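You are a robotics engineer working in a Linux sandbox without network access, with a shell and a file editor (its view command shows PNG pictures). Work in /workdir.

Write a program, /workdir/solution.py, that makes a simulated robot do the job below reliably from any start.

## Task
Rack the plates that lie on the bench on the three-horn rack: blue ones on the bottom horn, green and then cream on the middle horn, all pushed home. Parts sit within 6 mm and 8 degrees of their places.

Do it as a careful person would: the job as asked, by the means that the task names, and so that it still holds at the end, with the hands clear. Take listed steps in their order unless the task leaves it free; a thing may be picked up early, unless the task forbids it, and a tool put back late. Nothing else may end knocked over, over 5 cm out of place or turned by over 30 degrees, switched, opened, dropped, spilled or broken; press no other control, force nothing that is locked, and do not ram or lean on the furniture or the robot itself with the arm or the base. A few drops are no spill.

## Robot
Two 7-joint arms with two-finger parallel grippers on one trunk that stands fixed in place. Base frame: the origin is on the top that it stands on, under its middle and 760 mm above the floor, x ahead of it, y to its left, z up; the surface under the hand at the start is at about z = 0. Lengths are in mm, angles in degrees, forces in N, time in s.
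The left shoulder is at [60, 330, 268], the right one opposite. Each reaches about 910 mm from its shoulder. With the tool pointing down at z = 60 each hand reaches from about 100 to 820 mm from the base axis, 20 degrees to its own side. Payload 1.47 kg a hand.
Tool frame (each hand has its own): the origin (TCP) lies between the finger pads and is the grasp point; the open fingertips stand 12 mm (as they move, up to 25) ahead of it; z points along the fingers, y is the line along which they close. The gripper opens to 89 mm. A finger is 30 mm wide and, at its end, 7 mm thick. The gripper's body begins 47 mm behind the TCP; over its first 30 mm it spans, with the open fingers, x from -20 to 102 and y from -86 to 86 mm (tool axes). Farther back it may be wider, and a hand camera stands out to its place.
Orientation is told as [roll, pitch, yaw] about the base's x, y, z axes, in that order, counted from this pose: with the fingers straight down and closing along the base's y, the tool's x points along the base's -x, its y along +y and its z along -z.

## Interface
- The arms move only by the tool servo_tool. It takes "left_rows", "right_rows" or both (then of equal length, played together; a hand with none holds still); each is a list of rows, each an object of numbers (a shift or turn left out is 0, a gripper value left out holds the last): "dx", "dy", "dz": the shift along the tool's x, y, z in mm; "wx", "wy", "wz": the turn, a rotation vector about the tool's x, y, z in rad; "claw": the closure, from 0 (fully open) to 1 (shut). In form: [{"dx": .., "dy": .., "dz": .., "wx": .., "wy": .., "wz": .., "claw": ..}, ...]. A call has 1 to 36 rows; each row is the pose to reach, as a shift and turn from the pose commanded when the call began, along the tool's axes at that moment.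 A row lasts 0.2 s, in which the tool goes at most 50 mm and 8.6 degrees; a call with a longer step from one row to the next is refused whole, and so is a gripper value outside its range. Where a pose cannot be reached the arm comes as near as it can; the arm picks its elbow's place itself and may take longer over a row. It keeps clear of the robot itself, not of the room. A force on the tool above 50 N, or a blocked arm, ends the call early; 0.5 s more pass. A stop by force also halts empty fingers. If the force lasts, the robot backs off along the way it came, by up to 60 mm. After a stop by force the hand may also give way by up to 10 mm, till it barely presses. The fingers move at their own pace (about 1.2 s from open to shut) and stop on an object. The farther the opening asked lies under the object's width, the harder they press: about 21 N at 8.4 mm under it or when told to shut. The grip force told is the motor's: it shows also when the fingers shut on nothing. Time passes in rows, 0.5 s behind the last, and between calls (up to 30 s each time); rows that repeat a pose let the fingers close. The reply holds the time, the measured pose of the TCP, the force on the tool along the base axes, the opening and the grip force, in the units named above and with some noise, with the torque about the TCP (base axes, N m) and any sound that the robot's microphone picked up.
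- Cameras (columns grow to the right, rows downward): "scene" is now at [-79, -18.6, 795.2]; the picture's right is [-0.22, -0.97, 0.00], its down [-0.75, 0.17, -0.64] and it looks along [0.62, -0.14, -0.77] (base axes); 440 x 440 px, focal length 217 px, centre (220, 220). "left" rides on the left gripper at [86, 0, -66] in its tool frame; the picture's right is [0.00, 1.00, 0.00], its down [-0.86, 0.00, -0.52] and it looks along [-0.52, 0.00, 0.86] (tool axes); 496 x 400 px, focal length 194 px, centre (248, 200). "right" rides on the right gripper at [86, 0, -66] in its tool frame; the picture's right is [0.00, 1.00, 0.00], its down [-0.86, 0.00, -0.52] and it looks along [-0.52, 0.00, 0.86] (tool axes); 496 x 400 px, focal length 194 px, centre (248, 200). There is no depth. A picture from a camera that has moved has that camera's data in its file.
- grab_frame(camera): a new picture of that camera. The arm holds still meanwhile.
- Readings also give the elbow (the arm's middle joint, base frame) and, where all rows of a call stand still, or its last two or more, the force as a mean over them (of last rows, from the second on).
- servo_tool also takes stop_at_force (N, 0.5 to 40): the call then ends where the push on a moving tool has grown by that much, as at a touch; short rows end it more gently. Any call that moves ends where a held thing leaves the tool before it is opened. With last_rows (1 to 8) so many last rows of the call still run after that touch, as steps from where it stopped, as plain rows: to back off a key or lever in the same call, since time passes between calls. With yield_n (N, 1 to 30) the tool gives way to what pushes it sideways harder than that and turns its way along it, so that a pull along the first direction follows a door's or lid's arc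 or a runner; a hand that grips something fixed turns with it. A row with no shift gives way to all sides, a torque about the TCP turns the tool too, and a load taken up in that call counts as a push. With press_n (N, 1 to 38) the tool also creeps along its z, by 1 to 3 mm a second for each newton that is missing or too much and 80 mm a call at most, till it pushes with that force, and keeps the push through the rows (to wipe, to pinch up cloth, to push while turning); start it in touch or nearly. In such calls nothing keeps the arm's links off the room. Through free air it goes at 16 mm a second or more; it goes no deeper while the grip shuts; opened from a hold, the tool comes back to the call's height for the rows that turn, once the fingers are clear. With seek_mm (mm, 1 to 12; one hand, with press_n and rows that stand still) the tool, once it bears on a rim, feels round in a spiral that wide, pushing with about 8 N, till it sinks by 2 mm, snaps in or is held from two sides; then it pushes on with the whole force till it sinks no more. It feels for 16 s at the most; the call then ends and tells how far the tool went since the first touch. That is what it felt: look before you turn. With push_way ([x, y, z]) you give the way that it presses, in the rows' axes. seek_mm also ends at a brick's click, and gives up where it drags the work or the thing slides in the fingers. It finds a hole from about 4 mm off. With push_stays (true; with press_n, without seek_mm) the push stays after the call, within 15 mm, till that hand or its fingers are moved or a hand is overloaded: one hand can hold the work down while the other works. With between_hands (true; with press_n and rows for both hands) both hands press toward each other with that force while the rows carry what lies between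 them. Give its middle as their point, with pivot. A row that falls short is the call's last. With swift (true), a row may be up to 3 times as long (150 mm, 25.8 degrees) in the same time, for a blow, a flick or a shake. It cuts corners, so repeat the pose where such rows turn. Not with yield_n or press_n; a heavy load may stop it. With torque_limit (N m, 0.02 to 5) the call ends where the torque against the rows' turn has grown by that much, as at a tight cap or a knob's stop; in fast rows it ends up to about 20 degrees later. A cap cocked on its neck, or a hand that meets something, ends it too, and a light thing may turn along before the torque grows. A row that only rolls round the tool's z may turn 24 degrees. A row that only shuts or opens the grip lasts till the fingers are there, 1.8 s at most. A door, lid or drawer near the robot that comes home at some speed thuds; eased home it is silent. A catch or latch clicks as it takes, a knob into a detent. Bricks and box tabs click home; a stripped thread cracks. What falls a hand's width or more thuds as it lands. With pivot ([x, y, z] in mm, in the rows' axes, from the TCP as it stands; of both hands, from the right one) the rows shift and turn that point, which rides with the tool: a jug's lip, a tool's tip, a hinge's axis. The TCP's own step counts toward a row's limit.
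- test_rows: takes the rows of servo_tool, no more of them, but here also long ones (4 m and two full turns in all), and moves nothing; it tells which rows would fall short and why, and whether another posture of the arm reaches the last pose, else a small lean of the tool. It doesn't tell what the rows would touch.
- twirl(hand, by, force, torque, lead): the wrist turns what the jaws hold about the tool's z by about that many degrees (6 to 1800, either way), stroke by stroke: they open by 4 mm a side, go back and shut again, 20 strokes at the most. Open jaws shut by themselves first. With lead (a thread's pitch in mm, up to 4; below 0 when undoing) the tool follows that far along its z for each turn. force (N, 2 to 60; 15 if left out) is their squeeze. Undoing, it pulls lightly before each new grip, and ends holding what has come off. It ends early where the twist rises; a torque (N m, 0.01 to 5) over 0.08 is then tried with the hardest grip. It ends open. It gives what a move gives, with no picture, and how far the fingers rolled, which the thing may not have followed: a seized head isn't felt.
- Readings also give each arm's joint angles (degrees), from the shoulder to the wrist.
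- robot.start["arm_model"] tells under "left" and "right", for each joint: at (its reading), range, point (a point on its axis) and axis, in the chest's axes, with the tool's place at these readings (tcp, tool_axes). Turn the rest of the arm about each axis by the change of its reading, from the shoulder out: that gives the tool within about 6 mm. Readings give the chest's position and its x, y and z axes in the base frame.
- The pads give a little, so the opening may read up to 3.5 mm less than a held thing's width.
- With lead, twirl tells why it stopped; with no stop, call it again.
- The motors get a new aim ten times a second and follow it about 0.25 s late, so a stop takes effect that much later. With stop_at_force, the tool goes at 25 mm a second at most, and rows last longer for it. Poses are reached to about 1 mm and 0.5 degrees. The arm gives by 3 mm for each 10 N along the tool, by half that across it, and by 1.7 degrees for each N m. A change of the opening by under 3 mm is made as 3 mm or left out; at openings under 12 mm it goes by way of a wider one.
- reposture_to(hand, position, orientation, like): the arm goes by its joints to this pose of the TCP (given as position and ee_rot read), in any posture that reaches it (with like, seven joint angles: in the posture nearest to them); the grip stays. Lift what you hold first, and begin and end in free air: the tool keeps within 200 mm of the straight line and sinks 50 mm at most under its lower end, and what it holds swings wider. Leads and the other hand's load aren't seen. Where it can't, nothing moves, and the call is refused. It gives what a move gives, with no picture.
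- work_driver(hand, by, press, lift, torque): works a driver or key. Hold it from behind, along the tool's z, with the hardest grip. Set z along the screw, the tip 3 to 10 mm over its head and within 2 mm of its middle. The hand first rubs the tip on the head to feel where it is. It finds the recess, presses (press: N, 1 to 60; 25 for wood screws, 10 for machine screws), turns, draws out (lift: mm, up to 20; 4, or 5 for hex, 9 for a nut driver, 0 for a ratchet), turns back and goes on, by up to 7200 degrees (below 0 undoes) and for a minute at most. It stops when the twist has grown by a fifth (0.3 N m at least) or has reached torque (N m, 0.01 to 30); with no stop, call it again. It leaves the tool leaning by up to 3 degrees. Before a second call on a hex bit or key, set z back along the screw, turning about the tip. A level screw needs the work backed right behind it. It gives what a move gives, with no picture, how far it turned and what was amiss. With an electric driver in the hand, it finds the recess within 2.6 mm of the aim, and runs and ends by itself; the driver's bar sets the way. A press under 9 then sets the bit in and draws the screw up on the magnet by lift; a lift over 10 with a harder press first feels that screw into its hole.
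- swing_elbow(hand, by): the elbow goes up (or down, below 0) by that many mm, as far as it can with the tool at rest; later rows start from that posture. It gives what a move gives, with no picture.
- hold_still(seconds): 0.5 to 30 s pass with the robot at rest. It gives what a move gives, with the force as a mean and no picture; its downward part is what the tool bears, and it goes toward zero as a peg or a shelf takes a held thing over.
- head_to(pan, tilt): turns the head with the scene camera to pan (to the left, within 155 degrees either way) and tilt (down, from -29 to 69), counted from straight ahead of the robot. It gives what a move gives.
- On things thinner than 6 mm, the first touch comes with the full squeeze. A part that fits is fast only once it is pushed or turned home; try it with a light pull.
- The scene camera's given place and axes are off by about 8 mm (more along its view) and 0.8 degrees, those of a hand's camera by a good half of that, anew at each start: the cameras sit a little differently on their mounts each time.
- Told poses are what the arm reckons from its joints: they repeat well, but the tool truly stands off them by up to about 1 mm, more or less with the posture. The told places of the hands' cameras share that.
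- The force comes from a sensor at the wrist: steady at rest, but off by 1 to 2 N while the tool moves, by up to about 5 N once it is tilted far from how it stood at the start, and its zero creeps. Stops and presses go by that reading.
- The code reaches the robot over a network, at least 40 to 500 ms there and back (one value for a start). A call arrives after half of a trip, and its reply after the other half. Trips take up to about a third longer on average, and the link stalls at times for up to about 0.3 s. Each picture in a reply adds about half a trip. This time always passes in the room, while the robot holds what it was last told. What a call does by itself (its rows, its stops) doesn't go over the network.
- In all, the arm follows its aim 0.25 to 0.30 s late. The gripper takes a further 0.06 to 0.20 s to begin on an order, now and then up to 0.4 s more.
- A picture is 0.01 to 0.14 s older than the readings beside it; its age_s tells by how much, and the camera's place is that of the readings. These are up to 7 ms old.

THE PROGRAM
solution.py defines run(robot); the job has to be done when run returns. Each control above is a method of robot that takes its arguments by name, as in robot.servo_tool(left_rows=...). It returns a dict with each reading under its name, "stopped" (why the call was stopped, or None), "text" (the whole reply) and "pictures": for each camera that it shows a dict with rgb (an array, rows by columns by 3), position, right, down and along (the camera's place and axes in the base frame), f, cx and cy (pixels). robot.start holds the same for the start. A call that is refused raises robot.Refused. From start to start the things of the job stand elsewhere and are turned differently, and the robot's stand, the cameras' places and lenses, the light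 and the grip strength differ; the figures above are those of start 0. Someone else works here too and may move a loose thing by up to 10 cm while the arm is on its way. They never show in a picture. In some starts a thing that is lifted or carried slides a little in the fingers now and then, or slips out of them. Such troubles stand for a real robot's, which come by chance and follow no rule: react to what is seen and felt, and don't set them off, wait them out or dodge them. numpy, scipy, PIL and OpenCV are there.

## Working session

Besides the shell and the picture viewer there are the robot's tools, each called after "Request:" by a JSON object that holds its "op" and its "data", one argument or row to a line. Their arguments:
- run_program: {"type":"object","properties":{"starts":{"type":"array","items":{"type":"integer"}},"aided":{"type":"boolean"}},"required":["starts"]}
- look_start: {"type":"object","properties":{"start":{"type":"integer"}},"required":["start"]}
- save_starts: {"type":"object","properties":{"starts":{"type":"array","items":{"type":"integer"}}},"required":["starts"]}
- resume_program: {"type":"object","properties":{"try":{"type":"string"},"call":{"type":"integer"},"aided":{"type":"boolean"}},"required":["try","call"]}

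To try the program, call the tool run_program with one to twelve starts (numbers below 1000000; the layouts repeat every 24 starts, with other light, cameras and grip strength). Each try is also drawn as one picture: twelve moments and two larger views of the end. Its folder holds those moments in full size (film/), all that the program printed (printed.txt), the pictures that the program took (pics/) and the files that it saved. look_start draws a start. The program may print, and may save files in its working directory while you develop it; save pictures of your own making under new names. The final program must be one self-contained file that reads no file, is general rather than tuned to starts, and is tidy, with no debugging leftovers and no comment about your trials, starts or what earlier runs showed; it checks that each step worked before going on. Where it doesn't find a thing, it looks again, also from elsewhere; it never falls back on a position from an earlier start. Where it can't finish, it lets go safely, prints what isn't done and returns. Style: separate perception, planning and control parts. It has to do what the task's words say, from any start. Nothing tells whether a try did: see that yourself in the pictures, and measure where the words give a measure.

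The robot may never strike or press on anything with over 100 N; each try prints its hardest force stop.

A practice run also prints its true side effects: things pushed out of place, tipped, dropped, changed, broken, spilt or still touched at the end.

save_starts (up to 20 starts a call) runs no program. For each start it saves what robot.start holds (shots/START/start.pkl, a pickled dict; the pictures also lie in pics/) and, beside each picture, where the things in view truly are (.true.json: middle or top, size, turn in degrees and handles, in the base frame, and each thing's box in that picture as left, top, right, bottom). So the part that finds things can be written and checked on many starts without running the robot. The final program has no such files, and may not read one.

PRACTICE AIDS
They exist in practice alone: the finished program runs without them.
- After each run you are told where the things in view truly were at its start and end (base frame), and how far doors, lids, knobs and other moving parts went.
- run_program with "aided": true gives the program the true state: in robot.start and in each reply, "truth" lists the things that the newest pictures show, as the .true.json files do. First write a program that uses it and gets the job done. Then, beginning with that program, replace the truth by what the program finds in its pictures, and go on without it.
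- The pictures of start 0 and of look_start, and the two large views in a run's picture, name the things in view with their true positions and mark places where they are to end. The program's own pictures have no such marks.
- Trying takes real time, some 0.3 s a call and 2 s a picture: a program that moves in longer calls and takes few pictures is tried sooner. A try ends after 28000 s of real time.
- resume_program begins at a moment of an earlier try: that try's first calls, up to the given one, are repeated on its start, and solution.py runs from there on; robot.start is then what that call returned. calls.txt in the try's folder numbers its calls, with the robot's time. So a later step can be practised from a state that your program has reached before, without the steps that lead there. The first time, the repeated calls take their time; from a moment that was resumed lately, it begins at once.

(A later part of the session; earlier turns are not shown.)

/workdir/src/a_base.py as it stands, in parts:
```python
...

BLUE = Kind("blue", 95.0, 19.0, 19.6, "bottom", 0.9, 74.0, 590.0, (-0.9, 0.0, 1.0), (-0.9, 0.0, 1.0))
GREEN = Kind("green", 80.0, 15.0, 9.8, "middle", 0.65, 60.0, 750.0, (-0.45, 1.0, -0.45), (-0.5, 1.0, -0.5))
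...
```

View /workdir/runs/051_start149/film.png

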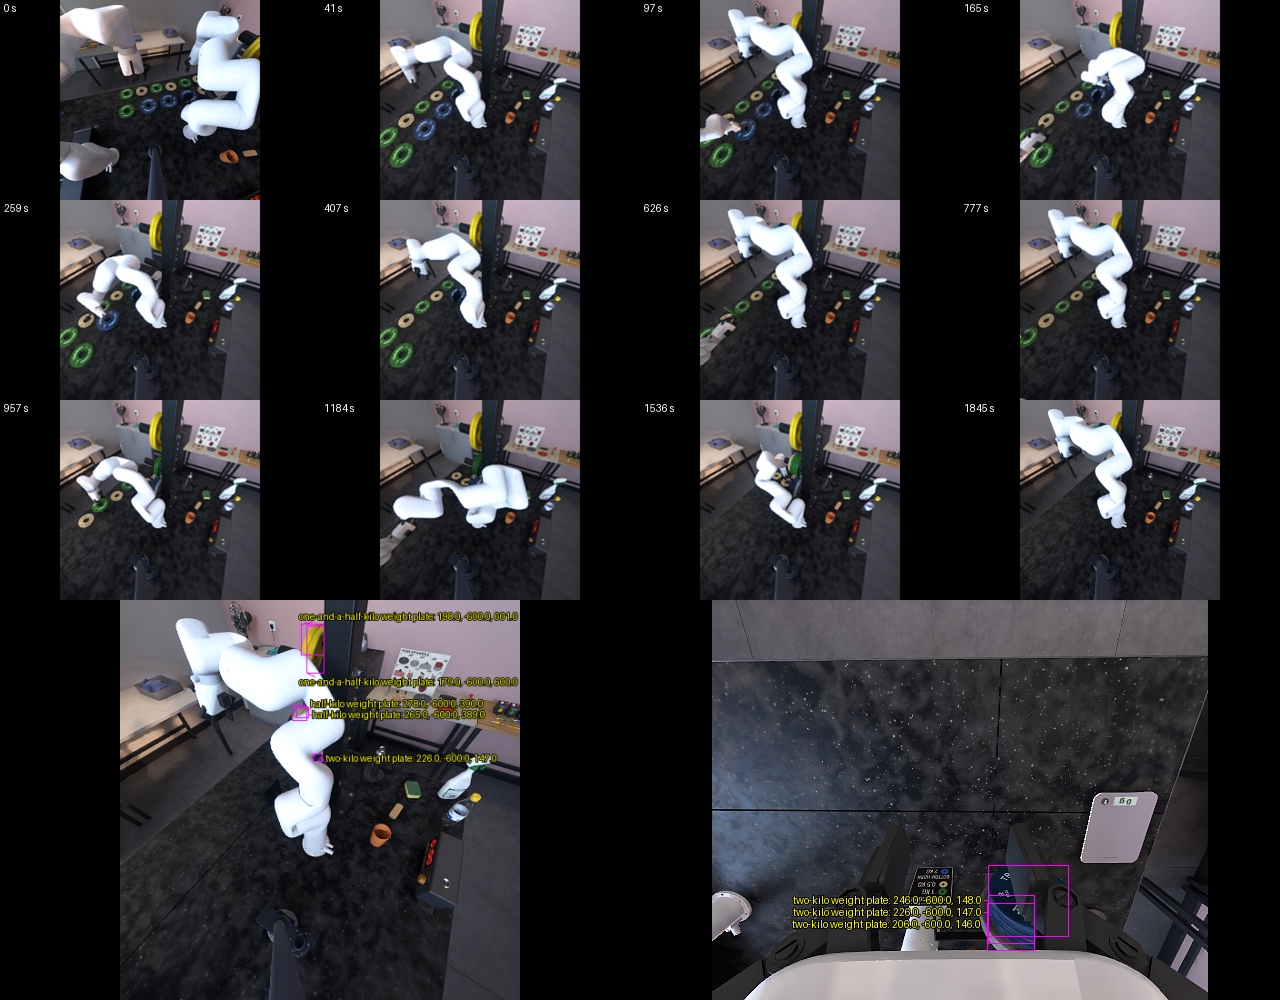

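```bash
cd /workdir && python3 nud.py 051 | awk '{n=NF; printf "%s %s ",$1,$2; for(i=(n-7>3?n-7:3);i<=n;i++) printf "%s ",$i; print ""}' | cut -c7- | grep -E " b | g " | cut -c1-120; grep -n "@@ push blue aim 90.0" -B7 runs/051_start144/calls.log | cut -c1-150
```

```text
144 b 8.7/11 6.5/11 4.9/12 2.7/11 1.2/11 0.5/10 0.4/10 -1.0/9 
144 b 1.7/10 1.2/11 1.2/12 1.2/12 1.1/12 1.0/12 1.1/11 -0.8/10 
144 g 6.9/7 4.0/6 2.3/5 0.6/4 0.2/3 
144 g 1.0/4 0.9/4 0.9/4 0.5/5 0.4/4 0.2/4 0.1/4 -0.2/3 
144 g 8.2/7 5.2/6 2.4/6 1.3/5 0.5/5 0.5/5 0.1/5 
145 b 11.0/12 9.3/12 6.9/12 5.1/12 2.4/11 1.1/11 1.0/10 -0.2/10 
145 b 7.0/10 5.7/11 3.4/10 1.2/10 0.9/10 0.6/9 0.6/10 -0.7/8 
145 g 6.3/4 4.5/5 2.5/5 1.3/4 0.7/4 0.4/3 0.4/3 -0.1/4 
145 g 7.2/6 5.1/6 2.4/6 0.8/5 0.6/3 0.6/4 0.3/5 0.1/4 
145 g 8.1/8 4.7/7 2.3/7 0.5/5 0.3/5 -0.2/5 
146 b 11.1/10 8.8/9 7.1/10 4.8/10 3.1/10 2.4/11 2.4/12 -0.2/10 
146 b 11.2/11 9.2/11 7.4/11 5.4/11 3.4/12 2.0/11 0.7/10 -0.4/9 
146 g 6.9/6 4.9/6 2.9/6 0.8/6 0.2/4 0.2/4 0.1/3 
146 g 7.7/7 5.3/7 3.3/5 1.5/5 0.1/5 
146 g 6.3/6 4.2/6 2.6/5 1.3/5 1.1/5 0.8/5 0.5/5 0.2/3 
147 b 10.7/11 8.8/11 5.8/11 4.1/10 1.9/8 1.9/10 1.3/10 -0.3/9 
147 b 5.8/9 4.2/10 2.3/10 1.3/9 1.2/10 1.2/10 1.2/11 -0.2/10 
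147 g 6.3/6 4.1/6 1.9/5 0.5/4 0.5/4 0.4/4 0.1/3 
147 g 7.9/7 5.0/7 3.1/7 1.3/6 0.2/5 
147 g 11.9/6 9.7/6 8.1/7 7.2/8 5.0/8 2.4/7 0.7/5 -0.2/4 
148 b 10.4/10 8.9/11 6.0/10 4.1/11 2.1/10 2.2/11 0.6/10 -0.2/10 
148 b 8.6/10 6.1/10 4.1/10 1.8/10 1.6/9 1.2/9 1.1/10 0.0/9 
148 g 6.8/6 4.7/6 2.7/7 0.6/5 0.2/5 0.0/5 
148 g 7.3/7 5.0/6 2.8/6 0.4/6 -0.1/4 
148 g 6.9/6 4.5/7 2.7/7 1.2/6 0.5/5 0.4/4 0.2/5 -0.4/4 
149 b 7.9/10 6.0/10 3.4/9 2.4/11 1.5/10 0.3/10 0.3/10 0.2/10 
149 b 8.6/11 5.6/9 4.2/11 2.3/10 0.7/10 0.5/10 0.5/9 0.0/10 
149 g 1.4/5 1.2/5 0.9/5 0.7/5 0.8/4 0.6/5 0.4/5 -0.4/4 
149 g 6.3/4 5.0/5 3.1/6 1.4/5 0.3/4 0.3/4 0.3/4 -0.2/4 
149 g 7.8/7 5.3/7 2.8/6 0.7/5 0.0/3 
234-  #215 servo5 r t396.9 p[309.9,-581.9,173.9] e[41.0,-10.9,168.0] F[12.9,1.2,4.5] T[0.07,0.01,0.11] g62.4/1.3 q[-7,-17,-15,150,-54,64,19]  
235-  #216 servo5 r t398.6 p[307.8,-581.5,173.5] e[41.1,-11.0,168.0] F[11.9,3.2,5.0] T[0.07,0.03,0.03] g62.4/1.5 q[-7,-18,-14,150,-54,64,19]  
236-  #217 servo5 r t400.4 p[306.3,-581.7,173.0] e[41.1,-10.9,168.0] F[12.4,2.7,5.3] T[0.0,0.04,0.06] g62.4/1.7 q[-7,-18,-15,150,-54,64,20]  
237-  #218 servo5 r t402.2 p[305.6,-582.1,172.5] e[41.0,-11.0,167.9] F[11.5,0.6,3.7] T[0.02,0.0,0.11] g62.4/0.9 q[-8,-18,-15,150,-54,64,20]  
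238-  #219 servo5 r t404.0 p[305.6,-582.0,172.2] e[41.1,-11.0,167.9] F[11.5,2.5,3.6] T[-0.03,0.02,0.11] g62.4/1.4 q[-8,-18,-15,150,-54,64,20]  
239-  #220 servo5 r t405.8 p[304.2,-582.1,171.8] e[41.0,-11.1,167.9] F[10.6,1.2,2.5] T[0.03,0.02,0.09] g62.0/0.6 q[-8,-18,-15,151,-54,64,19]  
240-  #221 servo9 r t408.4 p[435.7,-582.1,169.0] e[52.5,-9.4,164.1] F[1.3,0.9,3.0] T[0.24,-0.06,-0.12] g61.6/0.1 q[-3,10,-8,126,-54,71,31]  
241:@@ push blue aim 90.0 reached [91.  11.6]
```

```bash
cd /workdir && sed -i 's/"bottom", 0.9,/"bottom", 1.3,/' src/a_base.py && sh build.sh && cat src/b_sight.py && sed -n '107,$p' src/c_plan.py && awk 'length>120' solution.py | wc -l && grep -nE "open\(|pickle|truth|LOG|nudge|import " solution.py; wc -l solution.py
```

```text
# ======================================================================================
# Perception: plates, the rack and the cameras' mounts, from pictures
# ======================================================================================

RAW_MOUNT = np.array([8.0, 8.0, 10.0, 0.8, 0.8, 0.8])           # how far off a camera may sit, in mm and degrees
CALIBRATED_MOUNT = np.array([0.5, 0.5, 0.5, 0.3, 0.3, 0.3])


class View:
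    """A picture and where it was taken. mount is the camera's error: a shift and a turn in its own axes."""

    def __init__(self, picture, mount, above_fingers=True):
        axes = np.column_stack([picture[key] for key in ("right", "down", "along")])
        self.told = Pose(np.array(picture["position"], float), Rotation.from_matrix(axes).as_matrix())
        self.mount, self.f = mount, picture["f"]
        self.middle = np.array([picture["cx"], picture["cy"]]) - 0.5
        self.rgb = np.asarray(picture["rgb"], np.float32)
        self.size = np.array(self.rgb.shape[1::-1])
        self.free_rows = self.middle[1] + 0.09 * self.f if above_fingers else self.size[1]

    def remounted(self, mount):
        view = copy(self)
        view.mount = mount
        return view

    def eye(self, mount=None):
        mount = self.mount if mount is None else mount
        return Pose(self.told.point(mount[:3]), self.told.R @ Rotation.from_rotvec(np.radians(mount[3:])).as_matrix())

    def project(self, points, mount=None):
        eye = self.eye(mount)
        local = (points - eye.p) @ eye.R
        return self.middle + self.f * local[..., :2] / np.maximum(local[..., 2:], 1e-3)

    def shows(self, pixels, border=1.0):
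        return ((pixels >= border) & (pixels <= [self.size[0] - 1 - border, self.free_rows - 1 - border])).all(axis=-1)

    def colours(self, pixels):
        where = np.moveaxis(pixels[..., ::-1], -1, 0)
        return np.stack([map_coordinates(self.rgb[..., c], where, order=1, mode="nearest") for c in range(3)], axis=-1)


@dataclass
class Trace:
    """Points on a thing's outline and the edges found for them in a view."""
    view: View
    points: np.ndarray
    edges: np.ndarray
    outward: np.ndarray
    sought: int             # points in view
    share: float            # of the whole outline that was found

    @classmethod
    def follow(cls, view, points, normals, reach, strength, least):
        """Takes the strongest edge within reach pixels of each point; strength rates changes of colour."""
        pixels = view.project(points)
        seen = view.shows(pixels, reach / 2)
        pixels, points = pixels[seen], points[seen]
        outward = unit(view.project(points + 0.1 * normals[seen]) - pixels)
        steps = np.arange(-reach - 2, reach + 2.1, 0.5)
        colours = view.colours(pixels[:, None] + steps[:, None] * outward[:, None])
        profile = strength(2 * gaussian_filter1d(colours, 1.6, axis=1, order=1))[:, 3:-3]
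        peak = np.clip(profile.argmax(axis=1), 1, profile.shape[1] - 2)
        before, top, after = (profile[np.arange(len(peak)), peak + k] for k in (-1, 0, 1))
        found = (top > least) & (top > np.maximum(before, after))
        offset = steps[3:-3][peak] + 0.25 * (after - before) / np.maximum(2 * top - before - after, 1e-6)
        edges = pixels + offset[:, None] * outward
        return cls(view, points[found], edges[found], outward[found], len(found), found.sum() / max(1, len(seen)))

    def misses(self, shift=0.0, mount=None):
        """How far the edges lie outside the outline, in pixels, with the thing shifted so."""
        return np.einsum("na,na->n", self.edges - self.view.project(self.points + shift, mount), self.outward)


def robust_fit(misses, guess, noise=0.5):
    return least_squares(misses, guess, loss="cauchy", f_scale=noise, x_scale="jac", max_nfev=40).x


def likeness(kind, colours, bench):
    """From 0 to 1: how much these colours look like that kind of plate beside a bench of this colour."""
    red, green, blue = np.moveaxis(np.log((colours + 8) / (bench + 8)), -1, 0)
    leafy = green - (red + blue) / 2
    tests = {"blue": [(blue - red - 0.28) / 0.16, (0.16 - leafy) / 0.1],
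             "green": [(leafy - 0.2) / 0.12],
             "cream": [(red - blue - 0.17) / 0.12, (green - 0.5) / 0.3, (0.22 - leafy) / 0.08]}[kind.name]
    return np.clip(0.5 + np.min(tests, axis=0), 0, 1)


def trace_plate(view, plate, reach):
    points, normals = plate.disc.outline(view.eye().p)
    return Trace.follow(view, points, normals, reach, lambda change: -change @ plate.kind.tint, 3.0)


def fit_plate(view, plate, leeway):
    """The plate where its outline fits the picture, or None where it does not."""
    for reach in (10, 6, 4, 3):
        trace = trace_plate(view, plate, reach)
        if trace.share < 0.3:
            return None
        shift = robust_fit(lambda v: np.r_[trace.misses(v), np.full(20, (plate.lift + v[2]) / leeway / 4)], np.zeros(3),
                           reach / 6)
        plate = Plate(plate.kind, plate.xy + shift[:2], plate.lift + shift[2])
    return plate if trace.share * np.mean(np.abs(trace.misses(shift)) < 1.2) > 0.38 else None


def find_plates(view, leeway=2.0):
    """The plates that lie flat on the bench in this view; leeway is how far off the camera's height may be."""
    cell = 4.0
    x, y = np.meshgrid(np.arange(-100, 950, cell), np.arange(-1100, 700, cell), indexing="ij")
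    pixels = view.project(np.stack([x, y, np.full_like(x, 15.0)], axis=-1))
    seen = view.shows(pixels)
    if seen.sum() < 1000:
        return []
    colours = view.colours(pixels)
    darker = colours[seen][colours[seen].sum(axis=1) < np.percentile(colours[seen].sum(axis=1), 60)]
    bench = np.median(darker, axis=0)
    radii = cell * np.hypot(*np.mgrid[-30:31, -30:31])
    plates = []
    for kind in KINDS:
        like = likeness(kind, colours, bench) * seen

        def mean_over(inner, outer):
            kernel = ((radii >= inner) & (radii < outer)).astype(float)
            shown, alike = (cv2.filter2D(a, -1, kernel / kernel.sum(), borderType=cv2.BORDER_CONSTANT)
                            for a in (seen.astype(float), like))
            return alike / np.maximum(shown, 0.6)

        score = (mean_over(HOLE_RADIUS + 6, kind.radius - 3) - 0.8 * mean_over(kind.radius + 6, kind.radius + 20)
                 - 0.3 * mean_over(0, HOLE_RADIUS - 6))
        while score.max() > 0.35:
            at = np.unravel_index(score.argmax(), score.shape)
            score[np.hypot(x - x[at], y - y[at]) < 1.5 * kind.radius] = 0
            plates.append(fit_plate(view, Plate(kind, np.array([x[at], y[at]])), leeway))
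    return [plate for plate in plates if plate]


def calibrate(views, leeway):
    """The mount of a hand's camera that makes the plates agree between its views."""
    plates, sightings = [], []
    for view in views:
        for plate in find_plates(view, leeway):
            same = [k for k, known in enumerate(plates) if known.is_near(plate, 50)]
            if not same:
                plates.append(plate)
            sightings.append((same[0] if same else len(plates) - 1, plate, view))
    if len(sightings) - len(plates) < 5:
        raise Setback("too few plates are in view to calibrate the camera")
    kinds = [KINDS.index(plate.kind) for plate in plates]
    traces = [(k, np.r_[plates[k].xy - plate.xy, -plate.lift], trace_plate(view, plate, 3))
              for k, plate, view in sightings]

    def misses(v):
        mount, swell, shifts = v[:6], v[6:9], np.c_[v[9:].reshape(-1, 2), np.zeros(len(plates))]
        return np.concatenate([trace.misses(apart + shifts[k], mount) - swell[kinds[k]] for k, apart, trace in traces]
                              + [mount / 20, swell / 5])

    guess = np.r_[views[0].mount, np.zeros(3 + 2 * len(plates))]
    return robust_fit(misses, least_squares(misses, guess, loss="soft_l1", x_scale="jac", max_nfev=10).x)[:6]


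class Room:
    """What the arms must keep clear of; spare is how far off the rack's place may be."""

    FIXTURES = (((-90, -40, 0), (45, 40, 860)),                 # the head's mast
                ((-900, 440, 0), (900, 1200, 170)),             # the ends of the bench, where other things stand
                ((-900, -1200, 0), (100, -490, 220)),
                ((-900, -1200, 0), (560, -800, 40)))
    RACK_BOXES = (((-246, -39, 0), (-169, 39, 770)), ((-295, -92, 0), (-125, 92, 20)),      # post and foot
                  ((-32, 173, 120), (-22, 267, 234)),                                       # the sign and its bracket
                  ((-200, 208, 155), (-25, 224, 190)), ((-205, 0, 155), (-185, 224, 190)))

    def __init__(self, rack=None, spare=0.0):
        base = Pose(np.zeros(3), np.eye(3))
        self.solids = [Box(base, np.array(low), np.array(high)) for low, high in self.FIXTURES]
        if rack is None:
            return
        self.solids += [Box(rack.frame, np.array(low) - spare, np.array(high) + spare) for low, high in self.RACK_BOXES]
        for name, horn in rack.horns.items():
            for depth, radius in zip((0, horn.seat, Rack.SEAT[name]), (Horn.RADIUS, *Rack.LOAD[name])):
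                self.solids.append(horn.load(depth - spare, Horn.LENGTH, radius + spare))

    def distance(self, points):
        return np.min([solid.distance(points) for solid in self.solids], axis=0)


class Planner:
    """Plans for one arm while the other stands still."""

    PLATE_TOPS = 20.0
    MARGIN = 14.0
    EASE = 14.0

    def __init__(self, arm, room, other, other_q, opening, rng, hand_margin):
        self.arm, self.room, self.rng, self.hand_margin = arm, room, rng, hand_margin
        self.hand = Arm.hand_balls(opening)
        centres, radii, _ = other.balls(other_q, Arm.hand_balls(FULL_OPENING))
        columns = [a.shoulder - Z * drop for a in (arm, other) for drop in (0, 70, 140, 210)]
        self.fixed = np.vstack([centres[0], columns]), np.r_[radii, [60] * len(columns)]

    def _gaps(self, q):
        """For each posture, each ball's distance to the room, the other arm and the arm itself."""
        centres, radii, link = self.arm.balls(q, self.hand)
        gaps = np.minimum(self.room.distance(centres), centres[..., 2] - self.PLATE_TOPS)
        inner, fore = link <= 2, link == 3
        for chosen, others, other_radii in ((link >= 3, *self.fixed),
                                            (inner, self.fixed[0][:-8], self.fixed[1][:-8]),
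                                            (link >= 5, centres[:, None, inner], radii[inner]),
                                            (link == 6, centres[:, None, fore], radii[fore] - 10)):
            apart = np.linalg.norm(centres[:, chosen, None] - others, axis=-1) - other_radii
            gaps[:, chosen] = np.minimum(gaps[:, chosen], apart.min(axis=2))
        return gaps - radii

    def clearance(self, q):
        return self._gaps(q).min(axis=1)

    def rate(self, q, way, slack=0.0):
        """For each posture, the cost of following the way from it by the servo; infinite where it can't."""
        trail, ease = self.arm.follow(q, [way[0]] + sweep(way, 35, 9))
        gaps = self._gaps(trail.reshape(-1, 7)).reshape(*trail.shape[:2], -1).min(axis=1)
        links, hand = gaps[:, :-len(self.hand)].min(axis=1), gaps[:, -len(self.hand):-4].min(axis=1)
        twisted = np.maximum(0, np.abs(trail[..., [2, 4]]).max(axis=1) - [35, 70]) @ [0.4, 0.1]
        cost = 0.06 * np.maximum(0, 55 - links) ** 2 + np.maximum(0, 30 - hand) + 2 * np.maximum(0, 30 - ease) + twisted
        room = np.min([links - self.MARGIN, hand - self.hand_margin, ease - self.EASE], axis=0)
        return np.where(room > -slack, cost, np.inf)

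    def postures_for(self, way, now, whim, tries=80):
        """Postures at the way's first pose from which the servo can follow it: (cost, posture), best first."""
        toward = way[0].p - self.arm.shoulder
        upright = np.array([bearing_of(toward), 0, 0, 90, 0, 60, 0])
        seeds = np.vstack([now, upright + self.rng.uniform(-1, 1, (tries, 7)) * [50, 40, 70, 50, 150, 70, 170]])
        q = self.arm.postures(way[0], np.clip(seeds, self.arm.low, self.arm.high))
        if len(q):
            q = q[(self.clearance(q) > self.MARGIN) & (np.abs(q[:, 2]) < 100) & (q[:, 5] > 0)]
        if not len(q):
            return []
        cost = self.rate(q, way) + np.linalg.norm((q - now) * [1, 1, 1, 1, 0.7, 0.7, 0.4], axis=1) / 8
        cost += self.rng.uniform(0, whim, len(q))
        return [(cost[i], q[i]) for i in np.argsort(cost) if np.isfinite(cost[i])]

    def choose(self, ways, now, whim):
        """The handiest of these ways and the postures that lead to its start, or None; whim blurs the costs."""
        options = [(cost, k, q) for k, way in enumerate(ways) for cost, q in self.postures_for(way, now, whim)[:2]]
        for margin in (2 * self.MARGIN, self.MARGIN / 2):
            for _, k, q in sorted(options, key=lambda option: option[0])[:4]:
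                path = self.route(now, q, margin)
                if path is not None:
                    return ways[k], path
        return None

    def route(self, start, goal, margin):
        """Postures from start to goal between which the joints can move straight, or None."""
        ends = np.array([start, goal])
        at_ends = self._gaps(ends) - 2

        def free(a, b):
            """No ball comes nearer to anything than it is at the ends, and farther from these it keeps the margin.

            The first ball is left out, since the shoulder only turns on the spot."""
            q = np.linspace(a, b, int(np.abs(b - a).max() / 2.0) + 2)
            from_ends = np.abs(q[:, None] - ends).max(axis=2)[..., None]
            wanted = (at_ends + 0.4 * np.maximum(0, from_ends - 5)).min(axis=1)
            return bool((self._gaps(q) > np.minimum(wanted, margin))[:, 1:].all())

        if free(start, goal):
            return [start, goal]
        path = self._connect(start, goal, free)
        if path is None:
            return None
        for _ in range(3):
            path = [q for a, b in zip(path, path[1:]) for q in (a, (a + b) / 2)] + [goal]
            short, at = [start], 0
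            while at < len(path) - 1:
                at = next((k for k in range(len(path) - 1, at + 1, -1) if free(path[at], path[k])), at + 1)
                short.append(path[at])
            path = short
        return path

    def _connect(self, start, goal, free):
        """Grows a tree of postures from either end until the two meet."""
        trees = [([start], [None]), ([goal], [None])]
        low = np.maximum(np.minimum(start, goal) - 70, self.arm.low + 8)
        high = np.minimum(np.maximum(start, goal) + 70, self.arm.high - 8)

        def grow(tree, target):
            nodes, parents = tree
            near = int(np.argmin(np.linalg.norm(np.array(nodes) - target, axis=1)))
            reach = np.linalg.norm(target - nodes[near])
            new = nodes[near] + (target - nodes[near]) * min(1.0, 35 / max(reach, 1e-6))
            if not free(nodes[near], new):
                return False
            nodes.append(new)
            parents.append(near)
            return True

        def branch(tree):
            at, path = len(tree[0]) - 1, []
            while at is not None:
                path.append(tree[0][at])
                at = tree[1][at]
            return path

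        for attempt in range(1500):
            mine, other = trees[attempt % 2], trees[1 - attempt % 2]
            if grow(mine, self.rng.uniform(low, high)):
                while grow(other, mine[0][-1]):
                    if np.allclose(other[0][-1], mine[0][-1]):
                        return branch(trees[0])[::-1] + branch(trees[1])[1:]
        return None


0
7:from contextlib import suppress
8:from copy import copy
9:from dataclasses import dataclass
11:import cv2
12:import numpy as np
13:from scipy.ndimage import gaussian_filter, gaussian_filter1d, map_coordinates
14:from scipy.optimize import least_squares
15:from scipy.spatial.transform import Rotation
1708 solution.py
```

Request:
{"op": "run_program", "data": {
  "starts": [150,151,152,153,154,155]
}}

```text
start 150: the program ran to its end; ended at 1814 s after 1029 calls; force stops 0; side effects: none; picture: runs/052_start150/film.png
truly, at the start (base frame, mm): two-kilo weight plate middle [457.0, -33.0, 10.0], turned 86.0 degrees; two-kilo weight plate middle [455.0, -492.0, 10.0], turned 101.0 degrees; two-kilo weight plate middle [464.0, -260.0, 10.0], turned 86.0 degrees; one-kilo weight plate middle [474.0, 195.0, 8.0], turned 60.0 degrees; one-kilo weight plate middle [699.0, 181.0, 8.0], turned 94.0 degrees; one-kilo weight plate middle [681.0, -183.0, 8.0], turned 90.0 degrees; one-kilo weight plate middle [702.0, -531.0, 8.0], turned 91.0 degrees; half-kilo weight plate middle [471.0, -704.0, 6.0], turned 94.0 degrees; half-kilo weight plate middle [680.0, -10.0, 6.0], turned 97.0 degrees; half-kilo weight plate middle [713.0, -355.0, 6.0], turned 90.0 degrees; half-kilo weight plate middle [708.0, -723.0, 6.0], turned 88.0 degrees; one-and-a-half-kilo weight plate middle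 [248.0, -600.0, 601.0], turned 95.0 degrees; one-and-a-half-kilo weight plate middle [229.0, -600.0, 600.0], turned 92.0 degrees; five-kilo weight plate middle [233.0, -600.0, 145.0], turned 92.0 degrees
truly, at the end (base frame, mm): two-kilo weight plate middle [256.0, -600.0, 146.0], turned 83.0 degrees; two-kilo weight plate middle [297.0, -600.0, 148.0], turned 90.0 degrees; two-kilo weight plate middle [276.0, -600.0, 147.0], turned 90.0 degrees; one-kilo weight plate middle [275.0, -600.0, 387.0], turned 89.0 degrees; half-kilo weight plate middle [315.0, -600.0, 389.0], turned 90.0 degrees; half-kilo weight plate middle [302.0, -600.0, 388.0], turned 88.0 degrees; half-kilo weight plate middle [328.0, -600.0, 390.0], turned 91.0 degrees; one-and-a-half-kilo weight plate middle [248.0, -600.0, 601.0], turned 95.0 degrees; one-and-a-half-kilo weight plate middle [229.0, -600.0, 600.0], turned 92.0 degrees; five-kilo weight plate middle [233.0, -600.0, 145.0], turned 92.0 degrees
truly, parts that move: check scale tare button slides from 0 (shut) to 2 (open) mm: -0 at the start, -0 to -0 on the way, -0 at the end
Racked 3 blue, 4 green, 4 cream.

start 151: the program ran to its end; ended at 1671 s after 941 calls; force stops 0; side effects: none; picture: runs/052_start151/film.png
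truly, at the start (base frame, mm): two-kilo weight plate middle [473.0, -40.0, 10.0], turned 89.0 degrees; two-kilo weight plate middle [458.0, -495.0, 10.0], turned 87.0 degrees; two-kilo weight plate middle [451.0, -260.0, 10.0], turned 86.0 degrees; one-kilo weight plate middle [466.0, 183.0, 8.0], turned 86.0 degrees; one-kilo weight plate middle [683.0, 188.0, 8.0], turned 103.0 degrees; one-kilo weight plate middle [692.0, -194.0, 8.0], turned 96.0 degrees; one-kilo weight plate middle [697.0, -544.0, 8.0], turned 95.0 degrees; half-kilo weight plate middle [509.0, -697.0, 6.0], turned 93.0 degrees; half-kilo weight plate middle [702.0, -13.0, 6.0], turned 82.0 degrees; half-kilo weight plate middle [710.0, -372.0, 6.0], turned 88.0 degrees; half-kilo weight plate middle [687.0, -747.0, 6.0], turned 108.0 degrees; one-and-a-half-kilo weight plate middle [248.0, -600.0, 601.0], turned 95.0 degrees; one-and-a-half-kilo weight plate middle [229.0, -600.0, 600.0], turned 92.0 degrees
truly, at the end (base frame, mm): two-kilo weight plate middle [256.0, -600.0, 146.0], turned 86.0 degrees; two-kilo weight plate middle [297.0, -600.0, 148.0], turned 91.0 degrees; two-kilo weight plate middle [276.0, -600.0, 147.0], turned 90.0 degrees; one-kilo weight plate middle [259.0, -600.0, 386.0], turned 88.0 degrees; one-kilo weight plate middle [275.0, -600.0, 387.0], turned 91.0 degrees; half-kilo weight plate middle [315.0, -600.0, 389.0], turned 92.0 degrees; half-kilo weight plate middle [302.0, -600.0, 388.0], turned 88.0 degrees; half-kilo weight plate middle [328.0, -600.0, 390.0], turned 93.0 degrees; one-and-a-half-kilo weight plate middle [248.0, -600.0, 601.0], turned 95.0 degrees; one-and-a-half-kilo weight plate middle [229.0, -600.0, 600.0], turned 92.0 degrees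; five-kilo weight plate middle [233.0, -600.0, 145.0], turned 92.0 degrees
truly, parts that move: check scale tare button slides from 0 (shut) to 2 (open) mm: -0 at the start, -0 to -0 on the way, -0 at the end
Racked 3 blue, 4 green, 4 cream.

start 152: the program ran to its end; ended at 1808 s after 1054 calls; force stops 0; side effects: none; picture: runs/052_start152/film.png
truly, at the start (base frame, mm): two-kilo weight plate middle [432.0, -44.0, 10.0], turned 89.0 degrees; two-kilo weight plate middle [405.0, -477.0, 10.0], turned 93.0 degrees; two-kilo weight plate middle [414.0, -257.0, 10.0], turned 89.0 degrees; one-kilo weight plate middle [408.0, 174.0, 8.0], turned 106.0 degrees; one-kilo weight plate middle [616.0, 204.0, 8.0], turned 82.0 degrees; one-kilo weight plate middle [643.0, -201.0, 8.0], turned 91.0 degrees; one-kilo weight plate middle [616.0, -546.0, 8.0], turned 92.0 degrees; half-kilo weight plate middle [418.0, -675.0, 6.0], turned 91.0 degrees; half-kilo weight plate middle [629.0, 18.0, 6.0], turned 91.0 degrees; half-kilo weight plate middle [658.0, -373.0, 6.0], turned 95.0 degrees; half-kilo weight plate middle [649.0, -743.0, 6.0], turned 111.0 degrees; five-kilo weight plate middle [183.0, -600.0, 145.0], turned 92.0 degrees
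truly, at the end (base frame, mm): two-kilo weight plate middle [206.0, -600.0, 146.0], turned 86.0 degrees; two-kilo weight plate middle [247.0, -600.0, 148.0], turned 92.0 degrees; two-kilo weight plate middle [226.0, -600.0, 147.0], turned 90.0 degrees; one-kilo weight plate middle [178.0, -600.0, 384.0], turned 89.0 degrees; half-kilo weight plate middle [279.0, -600.0, 390.0], turned 91.0 degrees; one-and-a-half-kilo weight plate middle [198.0, -600.0, 601.0], turned 95.0 degrees; one-and-a-half-kilo weight plate middle [179.0, -600.0, 600.0], turned 92.0 degrees
truly, parts that move: check scale tare button slides from 0 (shut) to 2 (open) mm: -0 at the start, -0 to -0 on the way, -0 at the end
Starting over: the right hand does not hold the plate.
Racked 3 blue, 4 green, 4 cream.

start 153: the program ran to its end; ended at 1959 s after 1021 calls; force stops 0; side effects: none; picture: runs/052_start153/film.png
truly, at the start (base frame, mm): two-kilo weight plate middle [475.0, -40.0, 10.0], turned 90.0 degrees; two-kilo weight plate middle [470.0, -503.0, 10.0], turned 93.0 degrees; two-kilo weight plate middle [474.0, -246.0, 10.0], turned 90.0 degrees; one-kilo weight plate middle [463.0, 192.0, 8.0], turned 83.0 degrees; one-kilo weight plate middle [695.0, 171.0, 8.0], turned 90.0 degrees; one-kilo weight plate middle [681.0, -181.0, 8.0], turned 86.0 degrees; one-kilo weight plate middle [695.0, -543.0, 8.0], turned 94.0 degrees; half-kilo weight plate middle [493.0, -706.0, 6.0], turned 94.0 degrees; half-kilo weight plate middle [667.0, -6.0, 6.0], turned 86.0 degrees; half-kilo weight plate middle [679.0, -362.0, 6.0], turned 87.0 degrees; half-kilo weight plate middle [675.0, -741.0, 6.0], turned 83.0 degrees; one-and-a-half-kilo weight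 plate middle [248.0, -600.0, 601.0], turned 95.0 degrees; one-and-a-half-kilo weight plate middle [230.0, -600.0, 600.0], turned 92.0 degrees; five-kilo weight plate middle [234.0, -600.0, 145.0], turned 92.0 degrees
truly, at the end (base frame, mm): two-kilo weight plate middle [256.0, -600.0, 146.0], turned 84.0 degrees; two-kilo weight plate middle [297.0, -600.0, 148.0], turned 90.0 degrees; two-kilo weight plate middle [276.0, -600.0, 147.0], turned 90.0 degrees; one-kilo weight plate middle [259.0, -600.0, 386.0], turned 86.0 degrees; one-kilo weight plate middle [275.0, -600.0, 387.0], turned 91.0 degrees; half-kilo weight plate middle [315.0, -600.0, 389.0], turned 92.0 degrees; half-kilo weight plate middle [302.0, -600.0, 388.0], turned 88.0 degrees; half-kilo weight plate middle [328.0, -600.0, 390.0], turned 90.0 degrees; one-and-a-half-kilo weight plate middle [248.0, -600.0, 601.0], turned 95.0 degrees; one-and-a-half-kilo weight plate middle [230.0, -600.0, 600.0], turned 92.0 degrees; five-kilo weight plate middle [234.0, -600.0, 145.0], turned 92.0 degrees
truly, parts that move: check scale tare button slides from 0 (shut) to 2 (open) mm: -0 at the start, -0 to -0 on the way, -0 at the end
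Racked 3 blue, 4 green, 4 cream.

start 154: the program ran to its end; ended at 1915 s after 1066 calls; force stops 0; side effects: none; picture: runs/052_start154/film.png
truly, at the start (base frame, mm): two-kilo weight plate middle [506.0, -31.0, 10.0], turned 93.0 degrees; two-kilo weight plate middle [519.0, -489.0, 10.0], turned 99.0 degrees; two-kilo weight plate middle [524.0, -256.0, 10.0], turned 87.0 degrees; one-kilo weight plate middle [509.0, 181.0, 8.0], turned 88.0 degrees; one-kilo weight plate middle [728.0, 208.0, 8.0], turned 112.0 degrees; one-kilo weight plate middle [751.0, -185.0, 8.0], turned 89.0 degrees; one-kilo weight plate middle [733.0, -548.0, 8.0], turned 96.0 degrees; half-kilo weight plate middle [529.0, -696.0, 6.0], turned 95.0 degrees; half-kilo weight plate middle [719.0, -13.0, 6.0], turned 83.0 degrees; half-kilo weight plate middle [717.0, -355.0, 6.0], turned 93.0 degrees; half-kilo weight plate middle [745.0, -736.0, 6.0], turned 83.0 degrees; one-and-a-half-kilo weight plate middle [280.0, -600.0, 600.0], turned 92.0 degrees; one-and-a-half-kilo weight plate middle [298.0, -600.0, 601.0], turned 95.0 degrees; five-kilo weight plate middle [284.0, -600.0, 145.0], turned 92.0 degrees; loading pin middle [80.0, -875.0, 105.0], turned 110.0 degrees; check scale middle [440.0, -880.0, 9.0], turned 90.0 degrees
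truly, at the end (base frame, mm): two-kilo weight plate middle [306.0, -600.0, 146.0], turned 87.0 degrees; two-kilo weight plate middle [347.0, -600.0, 148.0], turned 93.0 degrees; two-kilo weight plate middle [326.0, -600.0, 147.0], turned 89.0 degrees; one-kilo weight plate middle [325.0, -600.0, 387.0], turned 90.0 degrees; half-kilo weight plate middle [365.0, -600.0, 389.0], turned 90.0 degrees; half-kilo weight plate middle [352.0, -600.0, 388.0], turned 89.0 degrees; half-kilo weight plate middle [379.0, -600.0, 390.0], turned 90.0 degrees; one-and-a-half-kilo weight plate middle [298.0, -600.0, 601.0], turned 95.0 degrees; one-and-a-half-kilo weight plate middle [280.0, -600.0, 600.0], turned 92.0 degrees; five-kilo weight plate middle [284.0, -600.0, 145.0], turned 92.0 degrees
truly, parts that move: check scale tare button slides from 0 (shut) to 2 (open) mm: -0 at the start, -0 to -0 on the way, -0 at the end
Trying again: the right hand cannot look at the rack.
Starting over: something blocks the right arm.
Racked 3 blue, 4 green, 4 cream.

start 155: the program ran to its end; ended at 1889 s after 999 calls; force stops 0; side effects: none; picture: runs/052_start155/film.png
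truly, at the start (base frame, mm): two-kilo weight plate middle [488.0, -35.0, 10.0], turned 90.0 degrees; two-kilo weight plate middle [473.0, -498.0, 10.0], turned 95.0 degrees; two-kilo weight plate middle [466.0, -266.0, 10.0], turned 101.0 degrees; one-kilo weight plate middle [491.0, 177.0, 8.0], turned 86.0 degrees; one-kilo weight plate middle [705.0, 172.0, 8.0], turned 88.0 degrees; one-kilo weight plate middle [707.0, -187.0, 8.0], turned 88.0 degrees; one-kilo weight plate middle [697.0, -554.0, 8.0], turned 94.0 degrees; half-kilo weight plate middle [466.0, -704.0, 6.0], turned 94.0 degrees; half-kilo weight plate middle [678.0, -7.0, 6.0], turned 97.0 degrees; half-kilo weight plate middle [689.0, -362.0, 6.0], turned 93.0 degrees; half-kilo weight plate middle [651.0, -737.0, 6.0], turned 87.0 degrees; one-and-a-half-kilo weight plate middle [248.0, -600.0, 601.0], turned 95.0 degrees; one-and-a-half-kilo weight plate middle [229.0, -600.0, 600.0], turned 92.0 degrees
truly, at the end (base frame, mm): two-kilo weight plate middle [256.0, -600.0, 146.0], turned 86.0 degrees; two-kilo weight plate middle [297.0, -600.0, 148.0], turned 92.0 degrees; two-kilo weight plate middle [277.0, -600.0, 147.0], turned 89.0 degrees; one-kilo weight plate middle [259.0, -600.0, 386.0], turned 70.0 degrees; one-kilo weight plate middle [275.0, -600.0, 387.0], turned 91.0 degrees; half-kilo weight plate middle [315.0, -600.0, 389.0], turned 91.0 degrees; half-kilo weight plate middle [302.0, -600.0, 388.0], turned 91.0 degrees; half-kilo weight plate middle [328.0, -600.0, 390.0], turned 92.0 degrees; one-and-a-half-kilo weight plate middle [248.0, -600.0, 601.0], turned 95.0 degrees; one-and-a-half-kilo weight plate middle [229.0, -600.0, 600.0], turned 92.0 degrees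; five-kilo weight plate middle [233.0, -600.0, 145.0], turned 92.0 degrees
truly, parts that move: check scale tare button slides from 0 (shut) to 2 (open) mm: -0 at the start, -0 to -0 on the way, -0 at the end
Racked 3 blue, 4 green, 4 cream.
```

```bash
cd /workdir; ls runs/052_start154; cat runs/052_start154/printed.txt; head -5 runs/052_start154/calls.txt | cut -c1-250; grep -niE "stop|block|refus" runs/052_start154/calls.txt | head -20 | cut -c1-250; ls runs/052_start154/pics | head -30 | tr '\n' ' '
```

```text
calls.txt
film
film.png
pics
printed.txt
solution.py
Trying again: the right hand cannot look at the rack.
Starting over: something blocks the right arm.
Racked 3 blue, 4 green, 4 cream.
1 1.6 s head_to
2 1.7 s grab_frame
3 3.2 s head_to
4 3.3 s grab_frame
5 6.4 s reposture_to
000_left.json 000_left.png 000_right.json 000_right.png 000_scene.json 000_scene.png 002_scene.json 002_scene.png 004_scene.json 004_scene.png 019_left.json 019_left.png 024_left.json 024_left.png 029_left.json 029_left.png 032_left.json 032_left.png 037_left.json 037_left.png 042_right.json 042_right.png 047_right.json 047_right.png 052_right.json 052_right.png 057_right.json 057_right.png 065_right.json 065_right.png 
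```

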